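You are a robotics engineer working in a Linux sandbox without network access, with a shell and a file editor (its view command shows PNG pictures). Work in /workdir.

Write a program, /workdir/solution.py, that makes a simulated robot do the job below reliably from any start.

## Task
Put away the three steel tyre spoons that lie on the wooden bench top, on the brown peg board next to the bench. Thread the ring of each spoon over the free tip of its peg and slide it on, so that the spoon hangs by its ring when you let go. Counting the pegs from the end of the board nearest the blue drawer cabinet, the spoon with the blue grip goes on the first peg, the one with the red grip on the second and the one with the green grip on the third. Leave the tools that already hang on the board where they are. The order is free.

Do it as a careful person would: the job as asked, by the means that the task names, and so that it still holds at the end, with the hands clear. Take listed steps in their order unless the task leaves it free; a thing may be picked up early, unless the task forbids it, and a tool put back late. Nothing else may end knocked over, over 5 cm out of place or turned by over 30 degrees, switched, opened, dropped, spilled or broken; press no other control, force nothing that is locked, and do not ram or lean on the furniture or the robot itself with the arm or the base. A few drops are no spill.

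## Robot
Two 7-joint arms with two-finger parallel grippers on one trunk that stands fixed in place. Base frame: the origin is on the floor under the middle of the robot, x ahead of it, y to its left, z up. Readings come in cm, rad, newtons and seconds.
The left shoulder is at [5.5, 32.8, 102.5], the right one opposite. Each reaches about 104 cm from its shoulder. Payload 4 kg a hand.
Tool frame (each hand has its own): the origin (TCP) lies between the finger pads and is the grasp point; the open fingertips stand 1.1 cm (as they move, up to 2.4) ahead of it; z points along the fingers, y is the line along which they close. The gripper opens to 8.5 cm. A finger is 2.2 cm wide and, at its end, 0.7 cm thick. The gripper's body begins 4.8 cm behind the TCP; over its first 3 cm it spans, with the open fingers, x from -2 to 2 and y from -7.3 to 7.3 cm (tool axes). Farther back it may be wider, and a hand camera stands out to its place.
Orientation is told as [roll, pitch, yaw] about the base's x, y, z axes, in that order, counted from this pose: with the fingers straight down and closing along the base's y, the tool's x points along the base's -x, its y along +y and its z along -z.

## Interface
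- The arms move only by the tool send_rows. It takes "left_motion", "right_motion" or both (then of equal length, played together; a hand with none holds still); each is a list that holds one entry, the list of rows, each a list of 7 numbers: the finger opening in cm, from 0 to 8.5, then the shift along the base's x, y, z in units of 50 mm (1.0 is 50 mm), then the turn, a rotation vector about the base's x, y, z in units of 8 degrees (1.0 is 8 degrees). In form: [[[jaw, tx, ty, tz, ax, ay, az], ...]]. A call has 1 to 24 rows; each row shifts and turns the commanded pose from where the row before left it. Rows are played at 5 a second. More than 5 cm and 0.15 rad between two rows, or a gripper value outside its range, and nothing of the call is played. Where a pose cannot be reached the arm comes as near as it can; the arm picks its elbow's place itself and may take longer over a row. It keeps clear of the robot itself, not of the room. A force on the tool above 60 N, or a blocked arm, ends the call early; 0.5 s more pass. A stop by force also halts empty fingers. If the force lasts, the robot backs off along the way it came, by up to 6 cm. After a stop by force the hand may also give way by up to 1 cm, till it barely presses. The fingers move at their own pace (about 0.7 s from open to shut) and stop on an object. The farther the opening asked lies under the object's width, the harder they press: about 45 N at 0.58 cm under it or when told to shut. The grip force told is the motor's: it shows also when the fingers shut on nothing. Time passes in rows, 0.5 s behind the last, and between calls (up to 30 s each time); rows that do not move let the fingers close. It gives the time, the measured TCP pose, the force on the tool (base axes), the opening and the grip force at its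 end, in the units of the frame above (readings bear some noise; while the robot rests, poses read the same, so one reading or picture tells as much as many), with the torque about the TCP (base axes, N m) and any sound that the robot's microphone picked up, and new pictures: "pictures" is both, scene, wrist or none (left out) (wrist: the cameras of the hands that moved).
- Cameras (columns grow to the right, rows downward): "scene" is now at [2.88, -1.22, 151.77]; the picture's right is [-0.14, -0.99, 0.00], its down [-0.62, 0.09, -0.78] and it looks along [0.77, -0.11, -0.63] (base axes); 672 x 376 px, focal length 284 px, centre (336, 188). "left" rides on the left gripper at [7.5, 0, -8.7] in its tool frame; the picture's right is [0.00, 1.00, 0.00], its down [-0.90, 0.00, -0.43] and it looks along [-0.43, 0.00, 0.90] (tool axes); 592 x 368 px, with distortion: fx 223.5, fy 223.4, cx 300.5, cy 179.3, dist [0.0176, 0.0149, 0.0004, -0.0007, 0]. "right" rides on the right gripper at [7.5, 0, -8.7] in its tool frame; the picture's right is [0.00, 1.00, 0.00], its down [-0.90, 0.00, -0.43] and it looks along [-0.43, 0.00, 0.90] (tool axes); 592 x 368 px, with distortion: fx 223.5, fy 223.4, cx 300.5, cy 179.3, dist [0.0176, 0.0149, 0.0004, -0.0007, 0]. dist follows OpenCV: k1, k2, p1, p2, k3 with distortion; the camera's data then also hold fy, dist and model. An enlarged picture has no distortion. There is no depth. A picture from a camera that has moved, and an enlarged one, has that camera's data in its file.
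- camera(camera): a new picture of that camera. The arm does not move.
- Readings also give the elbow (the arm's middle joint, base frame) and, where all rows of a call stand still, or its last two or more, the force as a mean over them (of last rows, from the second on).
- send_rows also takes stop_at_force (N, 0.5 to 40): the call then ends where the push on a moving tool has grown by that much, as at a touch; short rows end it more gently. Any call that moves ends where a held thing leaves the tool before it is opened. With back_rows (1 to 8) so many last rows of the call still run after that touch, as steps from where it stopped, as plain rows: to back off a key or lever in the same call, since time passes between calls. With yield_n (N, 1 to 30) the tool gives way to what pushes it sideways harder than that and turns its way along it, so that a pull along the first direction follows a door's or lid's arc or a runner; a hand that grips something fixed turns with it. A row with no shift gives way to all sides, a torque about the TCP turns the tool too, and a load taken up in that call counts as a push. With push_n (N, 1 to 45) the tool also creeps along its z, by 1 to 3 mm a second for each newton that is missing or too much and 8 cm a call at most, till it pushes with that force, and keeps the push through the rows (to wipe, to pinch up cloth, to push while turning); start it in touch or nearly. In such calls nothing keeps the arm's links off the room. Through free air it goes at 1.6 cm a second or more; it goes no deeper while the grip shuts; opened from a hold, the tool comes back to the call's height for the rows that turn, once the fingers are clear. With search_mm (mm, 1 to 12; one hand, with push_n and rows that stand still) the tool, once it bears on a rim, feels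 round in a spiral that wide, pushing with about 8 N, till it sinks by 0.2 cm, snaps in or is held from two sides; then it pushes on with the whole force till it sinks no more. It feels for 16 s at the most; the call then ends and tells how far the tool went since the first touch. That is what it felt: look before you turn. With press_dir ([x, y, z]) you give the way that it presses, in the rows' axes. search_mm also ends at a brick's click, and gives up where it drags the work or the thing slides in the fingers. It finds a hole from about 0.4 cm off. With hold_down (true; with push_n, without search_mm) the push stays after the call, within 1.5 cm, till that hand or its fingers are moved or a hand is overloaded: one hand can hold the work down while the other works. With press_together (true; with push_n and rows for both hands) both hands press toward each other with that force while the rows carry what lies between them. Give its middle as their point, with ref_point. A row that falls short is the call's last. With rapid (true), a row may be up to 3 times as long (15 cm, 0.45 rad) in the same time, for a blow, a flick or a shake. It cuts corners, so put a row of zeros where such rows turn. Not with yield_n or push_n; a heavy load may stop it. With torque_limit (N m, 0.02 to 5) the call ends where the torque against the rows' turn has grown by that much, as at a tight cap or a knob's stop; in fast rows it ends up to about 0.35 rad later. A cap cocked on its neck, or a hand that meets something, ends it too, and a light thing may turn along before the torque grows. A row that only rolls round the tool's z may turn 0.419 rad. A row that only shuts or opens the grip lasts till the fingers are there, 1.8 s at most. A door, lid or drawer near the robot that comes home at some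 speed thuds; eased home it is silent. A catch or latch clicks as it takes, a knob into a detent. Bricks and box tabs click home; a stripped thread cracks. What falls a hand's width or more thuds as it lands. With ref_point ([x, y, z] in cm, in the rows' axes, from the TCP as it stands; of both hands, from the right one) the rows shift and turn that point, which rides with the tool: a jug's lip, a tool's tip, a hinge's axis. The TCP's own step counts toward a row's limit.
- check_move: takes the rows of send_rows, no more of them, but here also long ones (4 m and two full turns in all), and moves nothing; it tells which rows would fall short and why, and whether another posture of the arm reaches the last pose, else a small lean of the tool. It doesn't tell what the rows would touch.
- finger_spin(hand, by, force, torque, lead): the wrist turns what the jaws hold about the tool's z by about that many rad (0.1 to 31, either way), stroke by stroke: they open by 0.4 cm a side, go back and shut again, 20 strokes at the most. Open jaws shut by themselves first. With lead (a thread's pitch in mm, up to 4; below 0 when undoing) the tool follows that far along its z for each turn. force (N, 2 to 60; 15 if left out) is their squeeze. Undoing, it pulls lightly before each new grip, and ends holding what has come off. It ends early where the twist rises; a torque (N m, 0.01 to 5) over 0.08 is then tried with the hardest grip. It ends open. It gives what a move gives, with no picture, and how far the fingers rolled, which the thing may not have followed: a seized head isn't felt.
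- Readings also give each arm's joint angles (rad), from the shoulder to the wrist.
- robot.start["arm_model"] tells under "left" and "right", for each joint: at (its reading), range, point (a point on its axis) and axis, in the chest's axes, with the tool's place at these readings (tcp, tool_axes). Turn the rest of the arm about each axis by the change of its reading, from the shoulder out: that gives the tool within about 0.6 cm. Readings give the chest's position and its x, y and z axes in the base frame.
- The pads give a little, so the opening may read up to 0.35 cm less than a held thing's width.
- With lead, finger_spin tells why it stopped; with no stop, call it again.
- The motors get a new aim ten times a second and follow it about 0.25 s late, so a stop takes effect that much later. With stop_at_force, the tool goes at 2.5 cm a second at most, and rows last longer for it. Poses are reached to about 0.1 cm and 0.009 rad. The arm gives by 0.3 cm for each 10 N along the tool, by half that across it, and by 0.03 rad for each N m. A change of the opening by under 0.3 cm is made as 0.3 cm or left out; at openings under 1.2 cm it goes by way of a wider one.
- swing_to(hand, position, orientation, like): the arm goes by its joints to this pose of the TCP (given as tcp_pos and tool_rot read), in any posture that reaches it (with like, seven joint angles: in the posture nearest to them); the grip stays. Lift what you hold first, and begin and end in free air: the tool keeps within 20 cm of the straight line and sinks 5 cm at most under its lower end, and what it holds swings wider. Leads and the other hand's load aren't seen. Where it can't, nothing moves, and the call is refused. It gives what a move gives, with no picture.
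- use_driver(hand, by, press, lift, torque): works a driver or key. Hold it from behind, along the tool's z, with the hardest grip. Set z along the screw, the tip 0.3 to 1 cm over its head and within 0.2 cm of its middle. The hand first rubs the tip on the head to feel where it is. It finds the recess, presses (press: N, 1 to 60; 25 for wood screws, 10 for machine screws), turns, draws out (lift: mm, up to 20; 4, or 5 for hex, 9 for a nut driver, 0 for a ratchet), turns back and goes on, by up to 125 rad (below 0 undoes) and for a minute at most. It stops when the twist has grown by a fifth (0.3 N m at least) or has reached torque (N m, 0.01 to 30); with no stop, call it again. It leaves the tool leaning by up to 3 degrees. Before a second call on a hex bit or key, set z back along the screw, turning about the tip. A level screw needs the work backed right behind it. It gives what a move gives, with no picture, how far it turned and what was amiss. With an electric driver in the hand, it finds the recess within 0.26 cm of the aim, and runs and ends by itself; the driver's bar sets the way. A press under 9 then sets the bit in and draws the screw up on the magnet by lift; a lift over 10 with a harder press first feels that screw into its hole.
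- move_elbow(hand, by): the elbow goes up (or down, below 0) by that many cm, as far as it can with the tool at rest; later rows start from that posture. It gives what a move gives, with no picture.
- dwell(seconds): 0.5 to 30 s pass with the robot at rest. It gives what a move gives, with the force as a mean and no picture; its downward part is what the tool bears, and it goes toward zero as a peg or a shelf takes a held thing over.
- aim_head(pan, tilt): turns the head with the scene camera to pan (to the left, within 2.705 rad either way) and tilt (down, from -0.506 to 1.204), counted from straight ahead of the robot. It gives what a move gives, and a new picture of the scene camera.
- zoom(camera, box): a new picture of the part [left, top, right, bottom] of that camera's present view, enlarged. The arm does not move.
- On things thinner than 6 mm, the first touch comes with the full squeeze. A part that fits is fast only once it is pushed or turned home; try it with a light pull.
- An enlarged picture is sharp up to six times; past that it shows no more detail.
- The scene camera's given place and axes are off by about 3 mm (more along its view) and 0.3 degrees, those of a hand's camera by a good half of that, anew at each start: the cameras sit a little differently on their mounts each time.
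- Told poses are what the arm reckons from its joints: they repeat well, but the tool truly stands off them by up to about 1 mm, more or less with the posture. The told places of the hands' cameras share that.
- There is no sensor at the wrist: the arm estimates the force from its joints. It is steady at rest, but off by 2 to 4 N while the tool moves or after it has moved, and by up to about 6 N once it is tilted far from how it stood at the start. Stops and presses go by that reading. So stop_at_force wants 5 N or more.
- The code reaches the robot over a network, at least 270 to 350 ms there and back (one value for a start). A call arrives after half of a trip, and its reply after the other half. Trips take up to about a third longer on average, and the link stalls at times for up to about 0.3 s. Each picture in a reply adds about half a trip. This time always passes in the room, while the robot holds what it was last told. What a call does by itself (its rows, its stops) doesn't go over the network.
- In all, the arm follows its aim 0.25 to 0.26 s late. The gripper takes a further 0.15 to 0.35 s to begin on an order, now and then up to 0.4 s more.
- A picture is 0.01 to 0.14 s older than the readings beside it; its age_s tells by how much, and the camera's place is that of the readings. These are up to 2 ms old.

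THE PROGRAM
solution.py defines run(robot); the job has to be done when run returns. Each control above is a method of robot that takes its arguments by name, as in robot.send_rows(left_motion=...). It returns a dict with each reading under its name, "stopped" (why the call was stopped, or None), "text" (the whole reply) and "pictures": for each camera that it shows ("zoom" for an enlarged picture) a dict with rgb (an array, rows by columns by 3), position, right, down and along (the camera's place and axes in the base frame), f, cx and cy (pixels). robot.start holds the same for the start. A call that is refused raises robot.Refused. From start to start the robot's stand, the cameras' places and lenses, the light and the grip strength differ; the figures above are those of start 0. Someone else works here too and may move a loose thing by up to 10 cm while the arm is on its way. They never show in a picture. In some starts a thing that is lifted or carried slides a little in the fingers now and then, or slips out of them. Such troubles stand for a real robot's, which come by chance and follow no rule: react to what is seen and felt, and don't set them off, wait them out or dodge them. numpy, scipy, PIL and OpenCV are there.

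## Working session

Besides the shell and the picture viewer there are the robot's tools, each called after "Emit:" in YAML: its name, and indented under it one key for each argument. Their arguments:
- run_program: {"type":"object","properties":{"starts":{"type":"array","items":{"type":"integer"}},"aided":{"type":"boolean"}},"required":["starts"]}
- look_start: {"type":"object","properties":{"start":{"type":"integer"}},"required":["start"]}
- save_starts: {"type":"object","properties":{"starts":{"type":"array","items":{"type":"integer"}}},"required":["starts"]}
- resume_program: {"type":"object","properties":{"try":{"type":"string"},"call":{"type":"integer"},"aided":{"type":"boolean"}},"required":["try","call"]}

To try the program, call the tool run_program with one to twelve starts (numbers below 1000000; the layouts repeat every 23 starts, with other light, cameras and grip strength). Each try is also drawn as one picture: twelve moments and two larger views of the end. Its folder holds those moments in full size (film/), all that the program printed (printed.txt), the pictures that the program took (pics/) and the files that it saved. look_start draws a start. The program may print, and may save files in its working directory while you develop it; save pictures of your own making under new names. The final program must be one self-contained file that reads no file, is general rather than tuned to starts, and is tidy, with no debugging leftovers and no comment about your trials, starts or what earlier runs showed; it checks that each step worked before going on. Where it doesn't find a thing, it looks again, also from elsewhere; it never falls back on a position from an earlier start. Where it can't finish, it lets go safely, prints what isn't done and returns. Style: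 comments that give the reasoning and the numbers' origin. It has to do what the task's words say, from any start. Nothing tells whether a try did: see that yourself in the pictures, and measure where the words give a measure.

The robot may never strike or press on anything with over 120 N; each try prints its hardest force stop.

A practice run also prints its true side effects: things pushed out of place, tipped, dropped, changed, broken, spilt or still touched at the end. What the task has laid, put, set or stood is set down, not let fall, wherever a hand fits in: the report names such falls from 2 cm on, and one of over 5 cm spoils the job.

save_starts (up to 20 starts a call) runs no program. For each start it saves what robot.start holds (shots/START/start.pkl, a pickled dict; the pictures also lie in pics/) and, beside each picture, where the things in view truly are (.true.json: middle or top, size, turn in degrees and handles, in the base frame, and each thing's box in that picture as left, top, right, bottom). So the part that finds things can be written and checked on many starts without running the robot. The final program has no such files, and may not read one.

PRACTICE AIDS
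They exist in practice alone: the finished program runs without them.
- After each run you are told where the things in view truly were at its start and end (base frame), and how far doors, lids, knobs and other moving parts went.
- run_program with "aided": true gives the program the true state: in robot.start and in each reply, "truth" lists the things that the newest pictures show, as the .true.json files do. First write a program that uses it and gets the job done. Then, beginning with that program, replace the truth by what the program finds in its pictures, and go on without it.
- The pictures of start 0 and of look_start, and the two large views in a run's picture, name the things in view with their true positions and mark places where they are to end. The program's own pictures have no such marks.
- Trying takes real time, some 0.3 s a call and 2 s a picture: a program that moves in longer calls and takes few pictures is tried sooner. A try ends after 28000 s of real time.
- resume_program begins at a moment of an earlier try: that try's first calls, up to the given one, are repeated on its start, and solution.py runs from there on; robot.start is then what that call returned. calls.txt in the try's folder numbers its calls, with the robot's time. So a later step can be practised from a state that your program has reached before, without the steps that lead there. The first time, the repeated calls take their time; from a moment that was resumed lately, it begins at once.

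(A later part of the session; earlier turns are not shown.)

```bash
cd /workdir && ls && ls dev && wc -l dev/p1.py dev/p2.py solution.py && cat dev/build.sh
```

```text
dev
keep
pics
runs
shots
solution.py
start0
build.sh
caught.py
dbg.py
e1.py
e2.py
final_candidate.py
final_candidate2.py
final_candidate3.py
geo.py
kin.py
land.py
lg.sh
lib0.py
mont.py
p1.py
p1_v1.py
p1_v3.py
p1_v4.py
p1_v5.py
p1_v7.py
p1_v8.py
p2.py
p2_v1.py
p2_v3.py
p2_v4.py
p2_v5.py
p2_v6.py
p2_v7.py
p2_v8.py
quiet.py
slips.py
t1.py
t10.py
t11.py
t2.py
t3.py
t4.py
t6.py
t7.py
t8.py
t9.py
x1.py
x2.py
x3.py
x4.py
x5.py
x6.py
x7.py
x8.py
   527 dev/p1.py
   676 dev/p2.py
  1203 solution.py
  2406 total
#!/bin/sh
cd /workdir
if [ "$1" = clean ]; then cat dev/p1.py dev/p2.py > solution.py; else cat dev/p1.py dev/p2.py dev/dbg.py $2 > solution.py; fi
python3 -c "import ast;ast.parse(open('solution.py').read())"
```

```bash
cd /workdir && sed -n 1,420p dev/p1.py
```

```text
"""Hang the three tyre spoons that lie on the bench on the first three pegs of the board.

The head camera finds a spoon and the right hand takes it from above by its coloured grip, with the
ring right in front of the hand's camera. Low over the bench the hand tips forward until the spoon is
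upright; then it carries it to the board and threads it. That one camera measures both ring and peg,
so its mounting error cancels.

Every step is checked. After a setback (a spoon was moved, has slid or has slipped out) whatever is
still held is laid back on the bench, and the spoon is looked for and taken afresh. The left hand only
brings over spoons that the right one can't take where they lie.

Lengths are in cm, angles in rad and forces in N.
"""
import itertools
from collections import namedtuple
from contextlib import suppress

import cv2
import numpy as np
from scipy import ndimage
from scipy.optimize import least_squares
from scipy.spatial.transform import Rotation

UP = np.array([0.0, 0.0, 1.0])

# Place of each spoon in the row of pegs, as the task gives it.
PEG_OF = {"blue": 0, "red": 1, "green": 2}

# The spoons' measures, read off close pictures of the hand camera. Only their lengths differ.
HOLE_RADIUS, RING_RADIUS, STEEL_HALF = 1.07, 1.8, 0.25
GRIP_FROM, GRIP_TO = 3.05, 10.85        # the grip's two ends, counted from the ring's middle
GRIP_WIDTH, GRIP_HALF = 2.4, 0.5        # its width and half its thickness
SHAFT_WIDTH = 1.9
BLADE_END = {"blue": 24.5, "red": 22.0, "green": 29.5}      # also from the ring's middle

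# The pegs' measures, found likewise: a level rod whose last centimetre is bent upward.
PEG_RADIUS, PEG_LENGTH, TIP_RISE, TIP_RUN = 0.3, 9.0, 0.5, 1.0
FLANGE_RADIUS = 0.9
KNOB_DEPTH = 3.5                        # the drawers' knobs stand out so far over the cabinets' foot

# The hand. With the jaws narrowed the fingertips stand 2.2 ahead of the TCP, and 0.2 more when shut
# on a grip. Lifted that much off the bench before they shut, they hold a spoon's middle 1.9 ahead.
NARROW, WIDE = 4.2, 8.5
TIPS_AHEAD, TIPS_LIFT, PAD_AHEAD = 2.2, 0.2, 1.9
# Its outline seen along the fingers (tool x, y): camera, wrist housing, narrowed fingers, wrist.
HAND_OUTLINE = np.array([[x, side * y, 0.0] for x, y in ((10, 2), (8.5, 4.6), (2, 5.3), (-2, 5.3), (-4.7, 2))
                         for side in (-1, 1)])
# How far from the ring to take hold, best first. Up to 9.7 the pads lie wholly on the grip and the
# camera, 7.5 from the TCP, sees the hole. Farther down the shaft will do to move a spoon on the bench.
HOLDS_TO_HANG = (8.2, 8.9, 9.6)
HOLDS_TO_SHIFT = (9.6, 12.2, 13.6, 15.0, 16.4)
MOST_TILT = np.radians(25)              # tipped further in the fingers, a spoon brings the camera too near the peg
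# Fingers that carry an upright spoon point up by this much, so that it slides into the hand if it
# slides at all. The longest blade then still passes the board at 3 when the ring is over the tip.
LEAN = np.radians(8)
MOST_CREEP = 0.45                       # toward the fingertips: half of what the pads cover of a grip

# Stations in the free air, set by the robot's own build: before each shoulder for a hand that points
# down, and higher up for the right hand when it is level. The joint angles are those of a posture
# that has the elbow up and outward, and the wrist joints near the middle of their ranges.
HOME = {"right": np.array([40.0, -38.0, 115.0]), "left": np.array([26.0, 52.0, 115.0])}
POSTURE = {"right": [-0.09, 0.07, 0.07, 1.45, 0.0, 1.62, 0.16], "left": [-0.6, 0.05, 0.0, 1.55, 0.0, 1.55, 0.6]}
FRONT = np.array([50.0, -40.0, 132.0])
# The head looks ahead first, then to the left and right by about a third of its field of view.
PANS = (0.1, 0.6, -0.4)

# A spoon's pose: the ring's middle, and axes (columns) toward the ring, across, and into its face.
# These are the axes of a tool that holds the spoon squarely.
Spoon = namedtuple("Spoon", "ring axes")
# A tool's pose; with axes None it stays turned as it is.
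Pose = namedtuple("Pose", "tcp axes")
# A peg: the middle of the tip's end face, and the level direction from there to the board.
Peg = namedtuple("Peg", "tip inward")
# The cabinets' foot: the level direction square to it, and its distance that way from the origin.
Cabinets = namedtuple("Cabinets", "toward distance")


# ------------------------------------------------------------------------------------- geometry

def unit(vector):
    return vector / np.linalg.norm(vector, axis=-1, keepdims=True)


def wrap(angle):
    return (angle + np.pi) % (2 * np.pi) - np.pi


def heading_of(vector):
    return np.arctan2(vector[1], vector[0])


def level(heading):
    return np.array([np.cos(heading), np.sin(heading), 0.0])


def frame(x_axis, z_axis):
    return np.column_stack([x_axis, np.cross(z_axis, x_axis), z_axis])


def flat(heading):
    """Axes of a tool that points down, or of a lying spoon, with camera or ring toward heading."""
    return frame(level(heading), -UP)


def pitched(heading, pitch):
    """Axes of such a tool after it has been tipped toward heading, with the camera rising."""
    return flat(heading) @ turn([0, pitch, 0])


def upright(inward):
    """Axes of a tool that points along inward, or of a hanging spoon, with camera or ring on top."""
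    return frame(UP, inward)


def turn(rotation_vector):
    return Rotation.from_rotvec(rotation_vector).as_matrix()


def pitch_of(axes):
    return np.arctan2(axes[2, 0], -axes[2, 2])


def camera_heading(axes):
    """The heading of such axes, taken from the closing line, which stays level at any pitch."""
    return heading_of(axes[:, 1]) + np.pi / 2


def crossing(rays):
    """The point nearest to all (origin, direction) rays."""
    across = [np.eye(3) - np.outer(way, way) for _, way in rays]
    return np.linalg.lstsq(sum(across), sum(a @ eye for a, (eye, _) in zip(across, rays)), rcond=None)[0]


# ------------------------------------------------------------------------------------- pictures

def white_balance(rgb):
    """Gains for a camera's three channels that take out the cast of its picture of the room.

    Leaving out paint, shadow and glare, the coolest third of such a picture is grey: drawer fronts,
    floor, the robot itself. All colour limits below are for a grey with a log of blue to red of -0.16,
    as the workshop's warm light gives it.
    """
    pixels = cv2.blur(rgb.astype(np.float32), (5, 5)).reshape(-1, 3)
    red, green, blue = np.log(pixels[(pixels.min(axis=1) > 40) & (pixels.max(axis=1) < 240)] + 10).T
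    plain = (blue - red < 0.2) & (np.abs(green - (red + blue) / 2) < 0.12)
    cast = np.percentile((blue - red)[plain], 85) + 0.16 if plain.any() else 0.0
    # No gain is under 1, so that glare on steel stays white.
    return np.exp((np.array([cast, 0, -cast]) + abs(cast)) / 2)


class View:
    """A picture together with the camera that took it."""

    def __init__(self, picture, gains):
        self.rgb = cv2.GaussianBlur(np.minimum(picture["rgb"] * gains, 255).astype(np.float32), (0, 0), 0.7)
        # Ratios of colours don't change with the light's strength; the 10 calms the grain in shadows.
        self.log = np.log(self.rgb + 10)
        # About 0 on steel, and -0.4 to -0.7 on wood, on the board and on coloured things.
        self.greyness = self.log.min(axis=2) - self.log.max(axis=2)
        self.eye = np.array(picture["position"], float)
        self.axes = np.array([picture[name] for name in ("right", "down", "along")], float)
        self.focal = np.array([picture["f"], picture.get("fy", picture["f"])], float)
        self.centre = np.array([picture["cx"], picture["cy"]], float)
        self.dist = np.array(picture.get("dist", np.zeros(5)), float)

    def _distort(self, point):
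        k1, k2, p1, p2, k3 = self.dist
        x, y = point[..., 0], point[..., 1]
        r2 = x * x + y * y
        gain = 1 + r2 * (k1 + r2 * (k2 + r2 * k3))
        return np.stack([x * gain + 2 * p1 * x * y + p2 * (r2 + 2 * x * x),
                         y * gain + p1 * (r2 + 2 * y * y) + 2 * p2 * x * y], axis=-1)

    def depth(self, points):
        return (points - self.eye) @ self.axes[2]

    def pixels(self, points):
        local = (points - self.eye) @ self.axes.T
        return self._distort(local[..., :2] / np.maximum(local[..., 2:], 1e-3)) * self.focal + self.centre

    def rays(self, pixels):
        seen = (np.asarray(pixels, float) - self.centre) / self.focal
        point = seen
        for _ in range(8):
            point = point + seen - self._distort(point)
        return unit(point @ self.axes[:2] + self.axes[2])

    def on_level(self, pixels, height):
        """Where the rays through these pixels meet the level plane of that height."""
        rays = self.rays(pixels)
        return self.eye + rays * (height - self.eye[2]) / np.minimum(rays[..., 2:], -1e-3)

    def sample(self, image, points):
        """The values of a one-channel image where the points show; NaN outside the picture."""
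        pixels = self.pixels(points)
        return ndimage.map_coordinates(image, [pixels[..., 1], pixels[..., 0]], order=1, cval=np.nan)


# --------------------------------------------------------------------------------------- spoons

def tint(image, colour):
    """By how much the grip's own colour channel outdoes the other two."""
    own = ("red", "green", "blue").index(colour)
    others = np.delete(image, own, axis=2)
    return image[..., own] - (others[..., 0] if colour == "blue" else others.max(axis=2))


# Log tints midway between a grip (blue 0.5 and more, red 0.75, green 0.25) and whatever comes
# nearest to it (steel 0.05, wood 0.35 for red).
TINT_LIMIT = {"blue": 0.28, "red": 0.56, "green": 0.13}


def outline():
    """Points on a spoon's visible edges in its own axes, their outward normals, and their part."""
    edges = []
    for along in np.linspace(GRIP_FROM + 0.4, GRIP_TO - 0.4, 12):
        edges += [([-along, side * GRIP_WIDTH / 2, -0.25], [0, side, 0], "side") for side in (-1, 1)]
    for across in np.linspace(-0.7, 0.7, 8):
        edges.append(([-GRIP_FROM, across, -STEEL_HALF], [1, 0, 0], "end"))
        edges.append(([-GRIP_TO, across, -STEEL_HALF], [-1, 0, 0], "end"))
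    for angle in np.linspace(-np.pi, np.pi, 20, endpoint=False):
        radial = level(angle)
        edges.append((HOLE_RADIUS * radial - STEEL_HALF * UP, radial, "ring"))
        if abs(angle) < 2.3:            # beyond that the neck joins the ring
            edges.append((RING_RADIUS * radial - STEEL_HALF * UP, radial, "ring"))
    return tuple(np.array(column) for column in zip(*edges))


EDGE_POINTS, EDGE_NORMALS, EDGE_PARTS = outline()


def edge_offsets(view, colour, spoon, reach):
    """How far along its normal each outline point is from the best edge in reach (NaN: none)."""
    steps = np.linspace(-reach, reach, 25)
    probes = spoon.ring + (EDGE_POINTS[:, None] + steps[:, None] * EDGE_NORMALS[:, None]) @ spoon.axes.T
    # The grip's edge is a fall of its tint. Steel mirrors the room, so its edge is any change.
    grip = view.sample(tint(view.rgb, colour), probes)
    steel = np.stack([view.sample(view.rgb[..., channel], probes) for channel in range(3)], axis=-1)
    change = np.where((EDGE_PARTS == "ring")[:, None], np.linalg.norm(np.diff(steel, axis=1), axis=2),
                      -np.diff(grip, axis=1))
    change = np.clip(np.nan_to_num(change), 0, None)
    middles = (steps[1:] + steps[:-1]) / 2
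    peak = np.argmax(change * np.exp(-0.5 * (middles / reach) ** 2), axis=1)
    strength = change[np.arange(len(peak)), peak]
    weight = change ** 2 * (np.abs(np.arange(len(middles)) - peak[:, None]) <= 2) + 1e-9
    offsets = weight @ middles / weight.sum(axis=1)
    # An edge is to be steeper than 3 grey levels a pixel, which the cameras' grain doesn't reach.
    stride = np.linalg.norm(view.pixels(probes[:, 13]) - view.pixels(probes[:, 12]), axis=1)
    return np.where((strength > 3 * stride) & (peak > 0) & (peak < len(middles) - 1), offsets, np.nan)


def fit_spoon(view, colour, guess, leeway):
    """Draw the outline of guess onto the picture's edges.

    leeway holds how far the guess may be off: three shifts and three turns in the spoon's axes,
    about the grip's middle. Returns the pose, and the share of each part's points that lie on an edge.
    """
    pivot = np.array([-(GRIP_FROM + GRIP_TO) / 2, 0, 0])

    def pose(change):
        axes = guess.axes @ turn(change[3:])
        return Spoon(guess.ring + guess.axes @ (pivot + change[:3]) - axes @ pivot, axes)

    def shown(spoon, points):
        return view.pixels(spoon.ring + points @ spoon.axes.T)

    change = np.zeros(6)
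    # The last reach stays under half the ring's width (0.73), so its two edges aren't mixed up.
    for reach in (0.8, 0.5, 0.3, 0.3):
        spoon = pose(change)
        offsets = edge_offsets(view, colour, spoon, reach)
        used = np.isfinite(offsets) & ((EDGE_PARTS != "ring") | (reach < 0.4))
        if used.sum() < 6:
            break
        points, normals = EDGE_POINTS[used], EDGE_NORMALS[used]
        found = shown(spoon, points + offsets[used, None] * normals)
        tangent = unit(shown(spoon, points + 0.1 * np.cross(UP, normals)) - shown(spoon, points))
        across = tangent[:, ::-1] * [1, -1]
        for _ in range(3):
            # Points that stay over about a pixel off belong to something else, and lose their say.
            def misses(delta):
                return np.sum((shown(pose(delta), points) - found) * across, axis=1)
            weight = 1 / np.hypot(1, misses(change) / (8 * reach ** 2 + 0.3))
            change = least_squares(lambda delta: np.r_[weight * misses(delta), delta / leeway], change).x
    spoon = pose(change)
    close = max(0.15, view.depth(spoon.ring) / view.focal[0])
    on_edge = np.abs(edge_offsets(view, colour, spoon, 2 * close)) < close
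    # Points outside the picture don't count against it, as long as half of a part is left.
    inside = np.isfinite(view.sample(view.rgb[..., 0], spoon.ring + EDGE_POINTS @ spoon.axes.T))
    return spoon, {part: on_edge[EDGE_PARTS == part].mean() / max(inside[EDGE_PARTS == part].mean(), 0.5)
                   for part in ("side", "end", "ring")}


def steel_contrast(view, spoon):
    """How much greyer ring and shaft are than the ground in and beside them; for one ring or many."""
    circle = np.array([level(angle) for angle in np.linspace(0, 2 * np.pi, 12, endpoint=False)])
    shaft = np.array([[-along, 0, 0] for along in np.linspace(GRIP_TO + 1, GRIP_TO + 8, 12)])
    beside = np.array([0, 2.2, 0])

    def mean(points):
        values = view.sample(view.greyness, spoon.ring[..., None, :] + points @ spoon.axes.T)
        return np.ma.masked_invalid(values).mean(axis=-1)

    ring = mean(circle * (HOLE_RADIUS + RING_RADIUS) / 2) - mean(circle * HOLE_RADIUS / 3)
    return np.ma.filled(ring, 0) + np.ma.filled(mean(shaft) - mean(np.vstack([shaft + beside, shaft - beside])), 0)


def streak_contrast(view, spoon):
    """Likewise for the thin streak of a shaft seen edge on, mostly farther from the grip than a ring goes."""
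    points = np.array([[[-along, across, 0] for across in np.linspace(-1.5, 1.5, 13)]
                       for along in np.linspace(GRIP_TO + 3, GRIP_TO + 10, 12)])
    return np.nan_to_num(np.median(np.ptp(view.sample(view.greyness, spoon.ring + points @ spoon.axes.T), axis=1)))


def likely_spoons(view, colour, heights, slimmest):
    """Two poses, one each way round, for every patch that could be the grip between the two heights.

    Laid back onto a level plane, the grip is a filled oblong of known proportions whose size tells
    how far down it is. The rag, the cabinets and the other coloured things fail these tests.
    """
    mask = (tint(view.log, colour) > TINT_LIMIT[colour]).astype(np.uint8)
    mask = cv2.morphologyEx(mask, cv2.MORPH_CLOSE, np.ones((3, 3), np.uint8))
    middle_height = np.mean(heights) + GRIP_HALF
    for contour in cv2.findContours(mask, cv2.RETR_EXTERNAL, cv2.CHAIN_APPROX_NONE)[0]:
        if len(contour) < 20:
            continue
        points = view.on_level(contour[:, 0], middle_height)[:, :2].astype(np.float32)
        centre, (length, width), degrees = cv2.minAreaRect(points)
        if length < width:
            length, width, degrees = width, length, degrees + 90
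        if not 2.2 * width < length < slimmest * width or cv2.contourArea(points) < 0.65 * length * width:
            continue
        middle = view.eye + (np.r_[centre, middle_height] - view.eye) * (GRIP_TO - GRIP_FROM) / length
        # The size is good to about a tenth of the distance.
        height = np.clip(middle[2], *heights)
        if abs(height - middle[2]) > 0.15 * (view.eye[2] - height):
            continue
        middle = view.on_level(view.pixels(middle), height + STEEL_HALF) - STEEL_HALF * UP
        for heading in np.radians([degrees, degrees + 180]):
            yield Spoon(middle + level(heading) * (GRIP_FROM + GRIP_TO) / 2, flat(heading))


def clearest(view, spoons, contrast):
    """The pose at which the most steel shows, or None. A spoon gives 0.2 to 0.9, bare wood about 0."""
    spoons = [spoon for spoon in spoons if contrast(view, spoon) > 0.15]
    return max(spoons, key=lambda spoon: contrast(view, spoon), default=None)


def find_spoon(view, colour, heights):
    """The spoon of that colour that lies flat between the two heights, or None."""
    # Its grip is 3.3 times as long as it is wide, give or take a blurred edge.
    spoon = clearest(view, likely_spoons(view, colour, heights, 5.5), steel_contrast)
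    if spoon is None and colour == "green" and np.ptp(heights) < 10:
        return spoon_on_rag(view, np.mean(heights))
    return spoon


def spoon_on_edge(view, colour, height):
    """A spoon that has landed on its edge and stayed so, given as if it lay flat there; or None."""
    # It stands on its ring's rim, and from right above its grip is 8 times as long as it is thick.
    rise = RING_RADIUS - GRIP_HALF
    spoon = clearest(view, likely_spoons(view, colour, (height + rise,) * 2, 12), streak_contrast)
    return None if spoon is None else Spoon(spoon.ring - rise * UP, spoon.axes)


def spoon_on_rag(view, height):
    """The green spoon where it has come to lie on the rag, which is as green as its grip; or None.

    Every green place is tried as the grip's middle, in all directions, for steel at both its ends.
    """
    green = tint(view.log, "green") - TINT_LIMIT["green"]
    places = view.on_level(np.argwhere(green > 0)[:, ::-1], height + STEEL_HALF)
    # Steps of 0.5 and of 4 degrees miss the ring by less than its width.
    places = np.unique(np.round(2 * places) / 2 * [1, 1, 0], axis=0) + height * UP
    half = (GRIP_TO - GRIP_FROM) / 2 - 0.7
    best, best_contrast = None, 0.3
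    for heading in np.radians(np.arange(0, 360, 4)):
        along = view.sample(green, places[:, None] + np.outer([-half, half], level(heading)) + STEEL_HALF * UP)
        rings = places[(along > 0).all(axis=1)] + level(heading) * (GRIP_FROM + GRIP_TO) / 2
        contrasts = steel_contrast(view, Spoon(rings, flat(heading)))
        if contrasts.max(initial=0) > best_contrast:
            best, best_contrast = Spoon(rings[contrasts.argmax()], flat(heading)), contrasts.max()
    return best


def held_spoon(view, colour, tcp, axes):
    """The spoon between the fingers of the tool at (tcp, axes), or None if it doesn't show there.

    The pads leave it two freedoms: to slide lengthwise and to tip about the closing line. Both
    are searched for the pose that has the grip's colour just inside its ends and none just outside.
    """
    own = np.clip(tint(view.log, colour) / TINT_LIMIT[colour], 0, 2)
    margins = np.array([0.15, 0.4, 0.9])
    along = np.r_[GRIP_FROM + margins, GRIP_TO - margins, GRIP_FROM - margins, GRIP_TO + margins]
    sign = np.repeat([1, -1], 6)
    pads = tcp + axes[:, 2] * PAD_AHEAD
    distances = np.arange(2.5, 15.0, 0.15)
    best, best_score = None, 0.0
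    for tilt in np.radians(np.arange(-20, 61, 2)):
        tipped = axes @ turn([0, tilt, 0])
        points = pads + (distances[:, None] - along)[..., None] * tipped[:, 0] - STEEL_HALF * tipped[:, 2]
        scores = np.nan_to_num(view.sample(own, points)) @ sign
        if scores.max() > best_score:
            best, best_score = Spoon(pads + distances[scores.argmax()] * tipped[:, 0], tipped), scores.max()
    if best is None:
        return None
    spoon, shares = fit_spoon(view, colour, best, np.array([0.5, 0.3, 0.3, 0.02, 0.15, 0.04]))
    # The ring has to fit too: the palm's edge across a grip that has slid down looks like the grip's end.
    return spoon if shares["end"] > 0.4 and min(shares["side"], shares["ring"]) > 0.5 else None


def find_cabinets(view, middle):
    """The foot of the drawer cabinets, where the wood about the spoons' middle ends; or None."""
    # A map of the bench top in cells of 0.5, with its rows running away from the robot.
    cells = middle[:2] + np.moveaxis(np.mgrid[-30:55:0.5, -35:35:0.5], 0, -1)
    points = np.concatenate([cells, np.full_like(cells[..., :1], middle[2] - GRIP_HALF)], axis=-1)
    blueness = view.sample(view.log[..., 2] - view.log[..., 0], points)
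    redness = view.sample(view.log[..., 0] - view.log[..., 1], points)
    near = np.linalg.norm(cells - middle[:2], axis=-1) < 12
    blueness -= np.nanmedian(blueness[near])
```

```bash
cd /workdir && sed -n 420,527p dev/p1.py
```

```text
    blueness -= np.nanmedian(blueness[near])
    redness -= np.nanmedian(redness[near])
    # Drawer fronts and floor are 0.25 or more bluer than the wood; knots are up to 0.3 redder.
    wood = ndimage.binary_opening((blueness < 0.14) & (redness > -0.1) & (redness < 0.35))
    labels, _ = ndimage.label(wood)
    bench = wood & (labels == np.argmax(np.bincount(labels[near & wood], minlength=1)))
    far = np.array([cells[np.flatnonzero(bench[:, column])[-1], column]
                    for column in np.flatnonzero((bench.sum(axis=0) > 20) & ~bench[-2])])
    if len(far) < 40:                   # under 20 cm of edge gives no direction to speak of
        return None
    # Medians pass over the columns where something hides the wood, as long as these are the fewer.
    half = len(far) // 2
    spans = far[half:2 * half] - far[:half]
    toward = unit(np.array([1.0, -np.median(spans[:, 0] / spans[:, 1]), 0.0]))
    distances = far @ toward[:2]
    distance = np.median(distances)
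    return Cabinets(toward, distance) if np.median(np.abs(distances - distance)) < 1.5 else None


# ----------------------------------------------------------------------------------------- pegs

def steel_on_board(view):
    """How much bluer each pixel is than the brown about it, and the mask of brown surroundings.

    A peg's rod mirrors the board and hardly shows, but its end face and its flange are grey.
    """
    blueness = view.log[..., 2] - view.log[..., 0]
    ground = cv2.medianBlur(np.clip(100 * blueness + 150, 0, 255).astype(np.uint8), 41) / 100 - 1.5
    brown = ground < -0.41              # midway between the board's -0.62 and the wall's -0.2
    return (np.clip(blueness - ground, 0, None) * brown).astype(np.float32), brown


def round_spots(steel, radius):
    """Middles of the round spots of about that radius (pixels), strongest first."""
    size = max(1.3, 0.7 * radius)
    xx, yy, xy = (-size ** 2 * ndimage.gaussian_filter(steel, size, order=order)
                  for order in ((0, 2), (2, 0), (1, 1)))
    # The lesser of the two curvatures is high on a spot and nil along a rod or an edge.
    roundness = (xx + yy) / 2 - np.hypot((xx - yy) / 2, xy)
    rows, columns = np.nonzero((roundness == ndimage.maximum_filter(roundness, 5)) & (roundness > 0.025))
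    spots = []
    for index in np.argsort(-roundness[rows, columns])[:40]:
        row, column = rows[index], columns[index]
        patch = roundness[max(row - 2, 0):row + 3, max(column - 2, 0):column + 3]
        if patch.shape == (5, 5):
            down, right = ndimage.center_of_mass(np.clip(patch - 0.5 * patch[2, 2], 0, None))
            spots.append([column + right - 2, row + down - 2])
    return np.array(spots).reshape(-1, 2)


def shared_spots(views, spots):
    """The points in space at which at least three views show a spot."""
    found = []
    for first, second in itertools.combinations(range(len(views)), 2):
        for rays in itertools.product(views[first].rays(spots[first]), views[second].rays(spots[second])):
            normal = np.cross(*rays)
            gap = (views[first].eye - views[second].eye) @ normal
            if np.linalg.norm(normal) < 0.1 or abs(gap) > 0.2 * np.linalg.norm(normal):
                continue
            point = crossing([(views[first].eye, rays[0]), (views[second].eye, rays[1])])
            sightings = []
            for view, pixels in zip(views, spots):
                misses = np.linalg.norm(pixels - view.pixels(point), axis=1)
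                if len(misses) and misses.min() < 2 and 5 < view.depth(point) < 80:
                    sightings.append((view.eye, view.rays(pixels[misses.argmin()])))
            if len(sightings) >= 3:
                found.append((len(sightings), crossing(sightings)))
    points = []
    for _, point in sorted(found, key=lambda entry: -entry[0]):
        if all(np.linalg.norm(point - other) > 1.5 for other in points):
            points.append(point)
    return points


def find_pegs(views, distance, bench):
    """The row of pegs seen from about that distance, counted from the bench with the cabinets on it.

    Also tells whether the row begins where the board does, so that no first peg can be missing.
    """
    steel, brown = zip(*(steel_on_board(view) for view in views))
    scale = views[0].focal[0] / distance
    blurred = [ndimage.gaussian_filter(image, 0.4 * FLANGE_RADIUS * scale) for image in steel]
    looking = heading_of(views[0].axes[2])
    ways = np.array([level(looking + change) for change in np.radians(np.arange(-40, 41, 2))])
    pegs = []
    for tip in shared_spots(views, [round_spots(image, PEG_RADIUS * scale) for image in steel]):
        # Screws and glints make spots too, but only a tip has a flange one peg's length behind it.
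        flanges = tip + PEG_LENGTH * ways - TIP_RISE * UP
        seen = np.sort([np.nan_to_num(view.sample(image, flanges)) for view, image in zip(views, blurred)], axis=0)
        if seen[1].max() > 0.08:
            pegs.append(Peg(tip, ways[seen[1].argmax()]))

    def in_line_with(peg):
        return [other.tip for other in pegs if abs(other.tip[2] - peg.tip[2]) < 0.5
                and other.inward @ peg.inward > 0.98
                and abs((other.tip - peg.tip) @ peg.inward) < 0.5 + 0.1 * np.linalg.norm(other.tip - peg.tip)]

    tips = sorted(max(map(in_line_with, pegs), key=len, default=[]), key=lambda tip: np.linalg.norm(tip - bench))
    if len(tips) < 2:
        return [], False
    # The board stands square to the pegs, so the row of tips gives their direction more finely.
    onward = level(heading_of(tips[-1] - tips[0]))
    inward = np.cross(UP, onward) * np.sign(np.cross(UP, onward) @ level(looking))
    spacing = np.linalg.norm(np.diff(tips, axis=0), axis=1).min()
    before = tips[0] + PEG_LENGTH * inward - spacing * onward - np.outer([1, 2, 3], UP)
    board_before = np.array([view.sample(mask.astype(float), before) for view, mask in zip(views, brown)])
    begins = np.sum(board_before < 0.5) > 2 * np.sum(board_before >= 0.5)
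    return [Peg(tip, inward) for tip in tips], bool(begins)
```

```bash
cd /workdir && sed -n 1,345p dev/p2.py
```

```text
# --------------------------------------------------------------------------------------- motion

class Setback(Exception):
    """A step didn't work out; the text says how."""


class Blocked(Setback):
    """A step can't work as things lie now, so there is no use in trying it again at once."""


class Missed(Setback):
    """The ring didn't find the peg, which may not be quite where it was measured."""


class Link:
    """The robot's controls, with the newest readings kept."""

    def __init__(self, robot):
        self.robot = robot
        self.readings = dict(robot.start)
        self.gains = {camera: white_balance(picture["rgb"]) for camera, picture in robot.start["pictures"].items()}

    def call(self, control, **arguments):
        try:
            reply = getattr(self.robot, control)(**arguments)
        except self.robot.Refused as refusal:
            raise Setback(f"{control} was refused ({refusal})") from None
        self.readings.update(reply)
        return reply

    def view(self, control, picture, **arguments):
        gains = self.gains[arguments.get("camera", picture)]
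        return View(self.call(control, **arguments)["pictures"][picture], gains)


class Arm:
    """One arm: where its tool is, what it can reach, and moves to a given pose."""

    ZERO_AXES = np.diag([-1.0, 1.0, -1.0])      # the tool's axes when roll, pitch and yaw read zero

    def __init__(self, link, side):
        self.link, self.side, self.jaw = link, side, WIDE
        model = link.readings["arm_model"][side]
        shoulder, elbow, wrist = np.array(model["point"])[[1, 3, 5]]
        self.shoulder = link.readings["chest position"] + shoulder @ np.array(link.readings["chest axes"])
        # 1.5 short of the stretched arm leaves the elbow bent by 0.4 rad.
        self.span = np.linalg.norm(elbow - shoulder) + np.linalg.norm(wrist - elbow) - 1.5
        self.hand_length = np.linalg.norm(model["tcp"] - wrist)

    def reading(self, name):
        return np.array(self.link.readings[f"{self.side}_{name}"], float)

    @property
    def tcp(self):
        return self.reading("tcp_pos")

    @property
    def axes(self):
        return Rotation.from_euler("xyz", self.reading("tool_rot")).as_matrix() @ self.ZERO_AXES

    @property
    def holding(self):
        """Whether something keeps the shut jaws apart; the grip force shows on nothing too."""
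        return self.jaw == 0 and self.reading("opening") > 0.3

    def is_at(self, tcp, axes):
        return np.linalg.norm(self.tcp - tcp) < 1.0 and np.trace(self.axes.T @ axes) > 2.99

    def outward(self, tcp):
        return heading_of(tcp - self.shoulder)

    def twist(self, pose):
        """The camera's heading, counted from the arm's own. The last joint gives 3.05 to either side."""
        return wrap(camera_heading(pose.axes) - self.outward(pose.tcp))

    def spare_reach(self, tcp):
        """How much farther out than tcp the tool could stand, pointing down."""
        wrist = tcp + self.hand_length * UP - self.shoulder
        return np.sqrt(max(self.span ** 2 - wrist[2] ** 2, 0)) - np.linalg.norm(wrist[:2])

    def within_reach(self, tcp):
        return tcp + min(self.spare_reach(tcp), 0) * level(self.outward(tcp))

    def look(self):
        return self.link.view("camera", self.side, camera=self.side)

    def _send(self, steps, **options):
        """Play rows of shifts and rotation vectors. Gives the reason if they are stopped."""
        for part in np.array_split(steps, -(-len(steps) // 24)):
            rows = np.column_stack([np.full(len(part), self.jaw), part[:, :3] / 5, np.degrees(part[:, 3:]) / 8])
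            stopped = self.link.call("send_rows", **{f"{self.side}_motion": [rows.tolist()]}, **options)["stopped"]
            if stopped:
                return stopped
        return None

    def _steps(self, start, goal, step):
        """A straight way with an even change of heading and pitch, eased so as not to jerk a load."""
        def angles(pose):
            return np.array([self.outward(pose.tcp) + self.twist(pose), pitch_of(pose.axes)])

        shift = goal.tcp - start.tcp
        change = np.zeros(2) if goal.axes is None else angles(goal) - angles(start)
        count = int(max(np.linalg.norm(shift) / step, np.linalg.norm(change) / 0.12)) + 2      # 0.15 is the limit
        shares = np.minimum(np.minimum(np.arange(count), np.arange(count)[::-1]) + 1, 2.0)
        shares /= shares.sum()
        way = [start.axes] + [pitched(*pair) for pair in angles(start) + np.outer(np.cumsum(shares), change)]
        turns = Rotation.from_matrix([after @ before.T for before, after in zip(way, way[1:])]).as_rotvec()
        return np.column_stack([np.outer(shares, shift), turns])

    def follow(self, poses, step=3.5, guard=None):
        """Go through the poses by step cm a row, giving up at a push of guard newtons."""
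        starts = [Pose(self.tcp, self.axes)] + poses
        steps = np.vstack([self._steps(start, goal, step) for start, goal in zip(starts, poses)])
        stopped = self._send(steps) if guard is None else self._send(steps, stop_at_force=guard)
        if stopped:
            raise Setback(f"a move was stopped ({stopped})")
        if np.linalg.norm(self.tcp - poses[-1].tcp) > 1.0:
            raise Setback(f"the {self.side} hand fell short of its aim")

    def move(self, tcp, axes=None, **options):
        self.follow([Pose(tcp, axes)], **options)

    def sink(self, depth, step, force=6):
        """Go down until the tool touches, and tell if it did. 6 N is just above the reading's drift."""
        steps = self._steps(Pose(self.tcp, self.axes), Pose(self.tcp - depth * UP, None), step)
        return self._send(steps, stop_at_force=force) is not None

    def set_jaw(self, opening):
        """Open or shut. The still rows let the squeeze build up, or a freed spoon come to rest."""
        self.jaw = opening
        self._send(np.zeros((3, 6)))

    def take_posture(self):
        """Go home in the working posture. Rows leave the elbow to drift toward the joints' limits."""
        angles = Rotation.from_matrix(flat(0.0) @ self.ZERO_AXES).as_euler("xyz")
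        for higher in range(6):
            if np.abs(self.reading("joint angles") - POSTURE[self.side]).max() < 0.4:
                return
            home = HOME[self.side] + higher * UP
            try:
                self.link.call("swing_to", hand=self.side, position=home.tolist(), orientation=angles.tolist(),
                               like=POSTURE[self.side])
            except Setback:
                # The planner may find no way from one pose and yet find one from another.
                with suppress(Setback):
                    self.move(home, flat(0.0))
        raise Setback(f"the {self.side} arm didn't get to its working posture")


# ------------------------------------------------------------------------------------------ job

def grip_middle(spoon):
    return spoon.ring - spoon.axes[:, 0] * (GRIP_FROM + GRIP_TO) / 2


def grasp_point(spoon, hold):
    return spoon.ring - hold * spoon.axes[:, 0] + PAD_AHEAD * UP


def tilt_of(held):
    """How far a spoon, given in the tool's axes, has tipped with its blade away from the hand."""
    return np.arctan2(-held.axes[2, 0], held.axes[0, 0])


def pad_depth(held):
    """How far ahead of the TCP such a spoon passes between the pads."""
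    return held.ring[2] + held.ring[0] * np.tan(tilt_of(held))


def outline_shows(shares):
    """Whether a lying spoon fits the picture. On the rag the ring has to stand in for the grip's sides."""
    return shares["end"] > 0.4 and max(shares["side"], shares["ring"]) > 0.5


def lying_spoon(view, colour, heights):
    """The lying spoon with its pose refined by its outline, or None."""
    spoon = find_spoon(view, colour, heights)
    if spoon is None:
        return None
    height_leeway = 0.1 + (heights[1] - heights[0]) / 4
    spoon, shares = fit_spoon(view, colour, spoon, np.array([2, 2, height_leeway, 0.01, 0.01, 0.2]))
    return Spoon(spoon.ring, flat(heading_of(spoon.axes[:, 0]))) if outline_shows(shares) else None


def spoon_below(view, colour, heights):
    """The spoon under a hand's camera (or None), and whether it stands on its edge."""
    spoon = lying_spoon(view, colour, heights)
    if spoon is not None:
        return spoon, False
    return spoon_on_edge(view, colour, np.mean(heights)), True


class Job:
    """The steps of the job, and what has been found out about the room so far."""

    def __init__(self, robot):
        self.link = Link(robot)
        self.right, self.left = Arm(self.link, "right"), Arm(self.link, "left")
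        self.waiting = list(PEG_OF)     # the spoons not yet seen to hang
        self.height = None              # of a lying spoon's middle
        self.felt = False               # whether that height is known by touch
        self.cabinets = None
        self.mid_bench = None           # the place over which spoons are stood up
        self.pegs = []
        self.colour = None              # of the spoon being dealt with
        self.held = None                # its last known pose in the tool's axes
        self.seated = None              # its depth between the pads in a sound grasp
        self.most_creep = MOST_CREEP

    # ---- stations

    def at_board(self, arm):
        return pitch_of(arm.axes) > 1.0 and np.linalg.norm(arm.tcp - FRONT) < np.linalg.norm(arm.tcp - self.mid_bench)

    def go_home(self, arm):
        """Bring an empty hand to its place beside the bench, pointing down with the camera ahead."""
        if self.at_board(arm):
            self.go_front()
        elif not arm.is_at(HOME[arm.side], flat(0.0)):
            # Up first: by 4 to clear a spoon between the fingers, then to 13 for all else on the bench.
            for lift in (4, 13):
                height = self.height + PAD_AHEAD + lift
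                if arm.tcp[2] < height - 2:
                    arm.move(arm.within_reach(np.r_[arm.tcp[:2], height]))
            with suppress(Setback):
                # A tipped hand first tips back where it is; to do so on the way would spin the wrist round.
                if pitch_of(arm.axes) > 0.1:
                    arm.move(arm.within_reach(arm.tcp), flat(camera_heading(arm.axes)))
                arm.move(HOME[arm.side], flat(0.0))
        arm.take_posture()

    def go_front(self):
        """Bring the right hand to its place before the board, pointing ahead with the camera on top."""
        axes = pitched(0.0, np.pi / 2 + LEAN)
        if not self.right.is_at(FRONT, axes):
            self.right.move(FRONT, axes)

    # ---- looking

    def look_down(self, pan):
        return self.link.view("aim_head", "scene", pan=pan, tilt=0.95)

    def locate(self, colour):
        """Find a spoon on the bench with the head, or failing that with the hand from above."""
        heights = (65.0, 105.0) if self.height is None else (self.height,) * 2      # at first, any work bench
        for pan in PANS:
            view = self.look_down(pan)
            spoon = find_spoon(view, colour, heights)
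            if spoon is not None:
                # Enlarged four times, the grip's size gives its distance to about a centimetre.
                size = np.array(view.rgb.shape[1::-1])
                corner = np.clip(view.pixels(grip_middle(spoon)) - size / 8, 0, size * 0.75).astype(int)
                box = np.r_[corner, corner + size // 4].tolist()
                spoon = lying_spoon(self.link.view("zoom", "zoom", camera="scene", box=box), colour, heights)
            if spoon is not None:
                return spoon
        self.right.take_posture()
        # Tipped by 0.45 the hand's camera looks straight down, and takes in the bench's whole depth.
        for sideways in (15.0, 35.0, 55.0):
            self.right.move(HOME["right"] + [0, sideways, -3], pitched(0.0, 0.45))
            spoon, _ = spoon_below(self.right.look(), colour, heights)
            if spoon is not None:
                break
        self.right.move(HOME["right"], flat(0.0))
        return spoon

    def survey_bench(self):
        """Measure the bench by the spoons on it, and settle their order."""
        seen = {colour: self.locate(colour) for colour in PEG_OF}
        grips = {colour: grip_middle(spoon) for colour, spoon in seen.items() if spoon is not None}
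        if not grips:
            raise Setback("no spoon is to be seen on the bench")
        shoulder, middle = self.right.shoulder, np.mean(list(grips.values()), axis=0)
        self.height = middle[2]
        for pan in PANS:
            self.cabinets = find_cabinets(self.look_down(pan), middle)
            if self.cabinets is not None:
                break
        else:
            raise Setback("the bench's far edge is not to be seen")
        # About halfway across the bench, which is 40 deep before the cabinets, and so far from the shoulder
        # that the level hand (31 long) and the folded arm (25) fit in between.
        toward = self.cabinets.toward
        ahead = self.cabinets.distance - 23 - shoulder @ toward
        place = shoulder + ahead * toward + np.sqrt(max(58 ** 2 - ahead ** 2, 0)) * np.cross(UP, toward)
        self.mid_bench = np.r_[place[:2], FRONT[2]]
        # Farthest first: a spoon that slips out falls away from the robot, and so onto bare wood.
        self.waiting.sort(key=lambda colour: -np.linalg.norm(grips.get(colour, shoulder) - shoulder))

    def views_about(self, tcp, inward, sideways, upward):
        """Pictures from four corners about tcp. Rows of like pegs need the change of height to match up."""
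        views = []
        for side, up in ((-1, -1), (-0.7, 1), (1, 0.7), (0.7, -1)):
            self.right.move(tcp + side * sideways * np.cross(UP, inward) + up * upward * UP, upright(inward))
            views.append(self.right.look())
        return views

    def survey_pegs(self):
        """Find the row of pegs from afar, then count and measure its first three from nearby."""
        self.go_front()
        # The camera looks 25 degrees down, and the tips' end faces look up: so from above.
        for heading, offset in ((0.0, [0, 0, 10]), (0.0, [5, -10, 4]), (-0.6, [0, -12, 14]), (0.3, [0, 8, 18])):
            views = self.views_about(FRONT + offset, level(heading), 7.0, 4.0)
            row, _ = find_pegs(views, 35.0, self.mid_bench)
            if row:
                break
        else:
            raise Setback("the row of pegs was not found")
        first, spacing = row[0], row[1].tip - row[0].tip
        # Seen from beyond the second peg, the first tip would show against the wall, so the views keep
        # between the two. Later ones go a peg back, in case the row's beginning was missed from afar.
        for standoff, place in ((9.0, 0.4), (12.0, 0.2), (9.0, -0.6), (12.0, -1.0)):
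            views = self.views_about(first.tip + place * spacing - standoff * first.inward, first.inward, 5.0, 3.0)
            row, begins = find_pegs(views, standoff + 10.0, self.mid_bench)
            gaps = np.linalg.norm(np.diff([peg.tip for peg in row[:3]], axis=0), axis=-1)
            # A repeated survey may only refine the first, since hung spoons hide pegs and upset the count.
            agrees = all(np.linalg.norm(new.tip - old.tip) < 3 for new, old in zip(row, self.pegs))
            if begins and agrees and len(row) >= 3 and np.ptp(gaps) < 0.15 * gaps.min():
                self.pegs = row[:3]
                return
        raise Setback("the first three pegs of the board were not found")

    def look_in_hand(self, arm):
        """Measure anew how the spoon sits in the fingers."""
        for _ in range(2):
            view = arm.look()
            if not arm.holding:
                raise Setback("it slipped out of the fingers")
            spoon = held_spoon(view, self.colour, arm.tcp, arm.axes)
            if spoon is not None:
                self.held = Spoon((spoon.ring - arm.tcp) @ arm.axes, arm.axes.T @ spoon.axes)
                return
        raise Setback("its grip no longer shows between the pads")

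    def check_hold(self):
        """Measure the spoon in the right hand, and make sure it can still be hung as it sits there."""
        self.look_in_hand(self.right)
        # With the ring under 4 from the pads, fingers and peg would come within a centimetre or two.
        if abs(tilt_of(self.held)) > MOST_TILT or not 4.0 < self.held.ring[0] < 11.0:
            raise Setback("it has slid too far in the fingers")

    def hangs(self, colour):
        """Whether the spoon shows upright before the board, with its ring round its peg's rod."""
```

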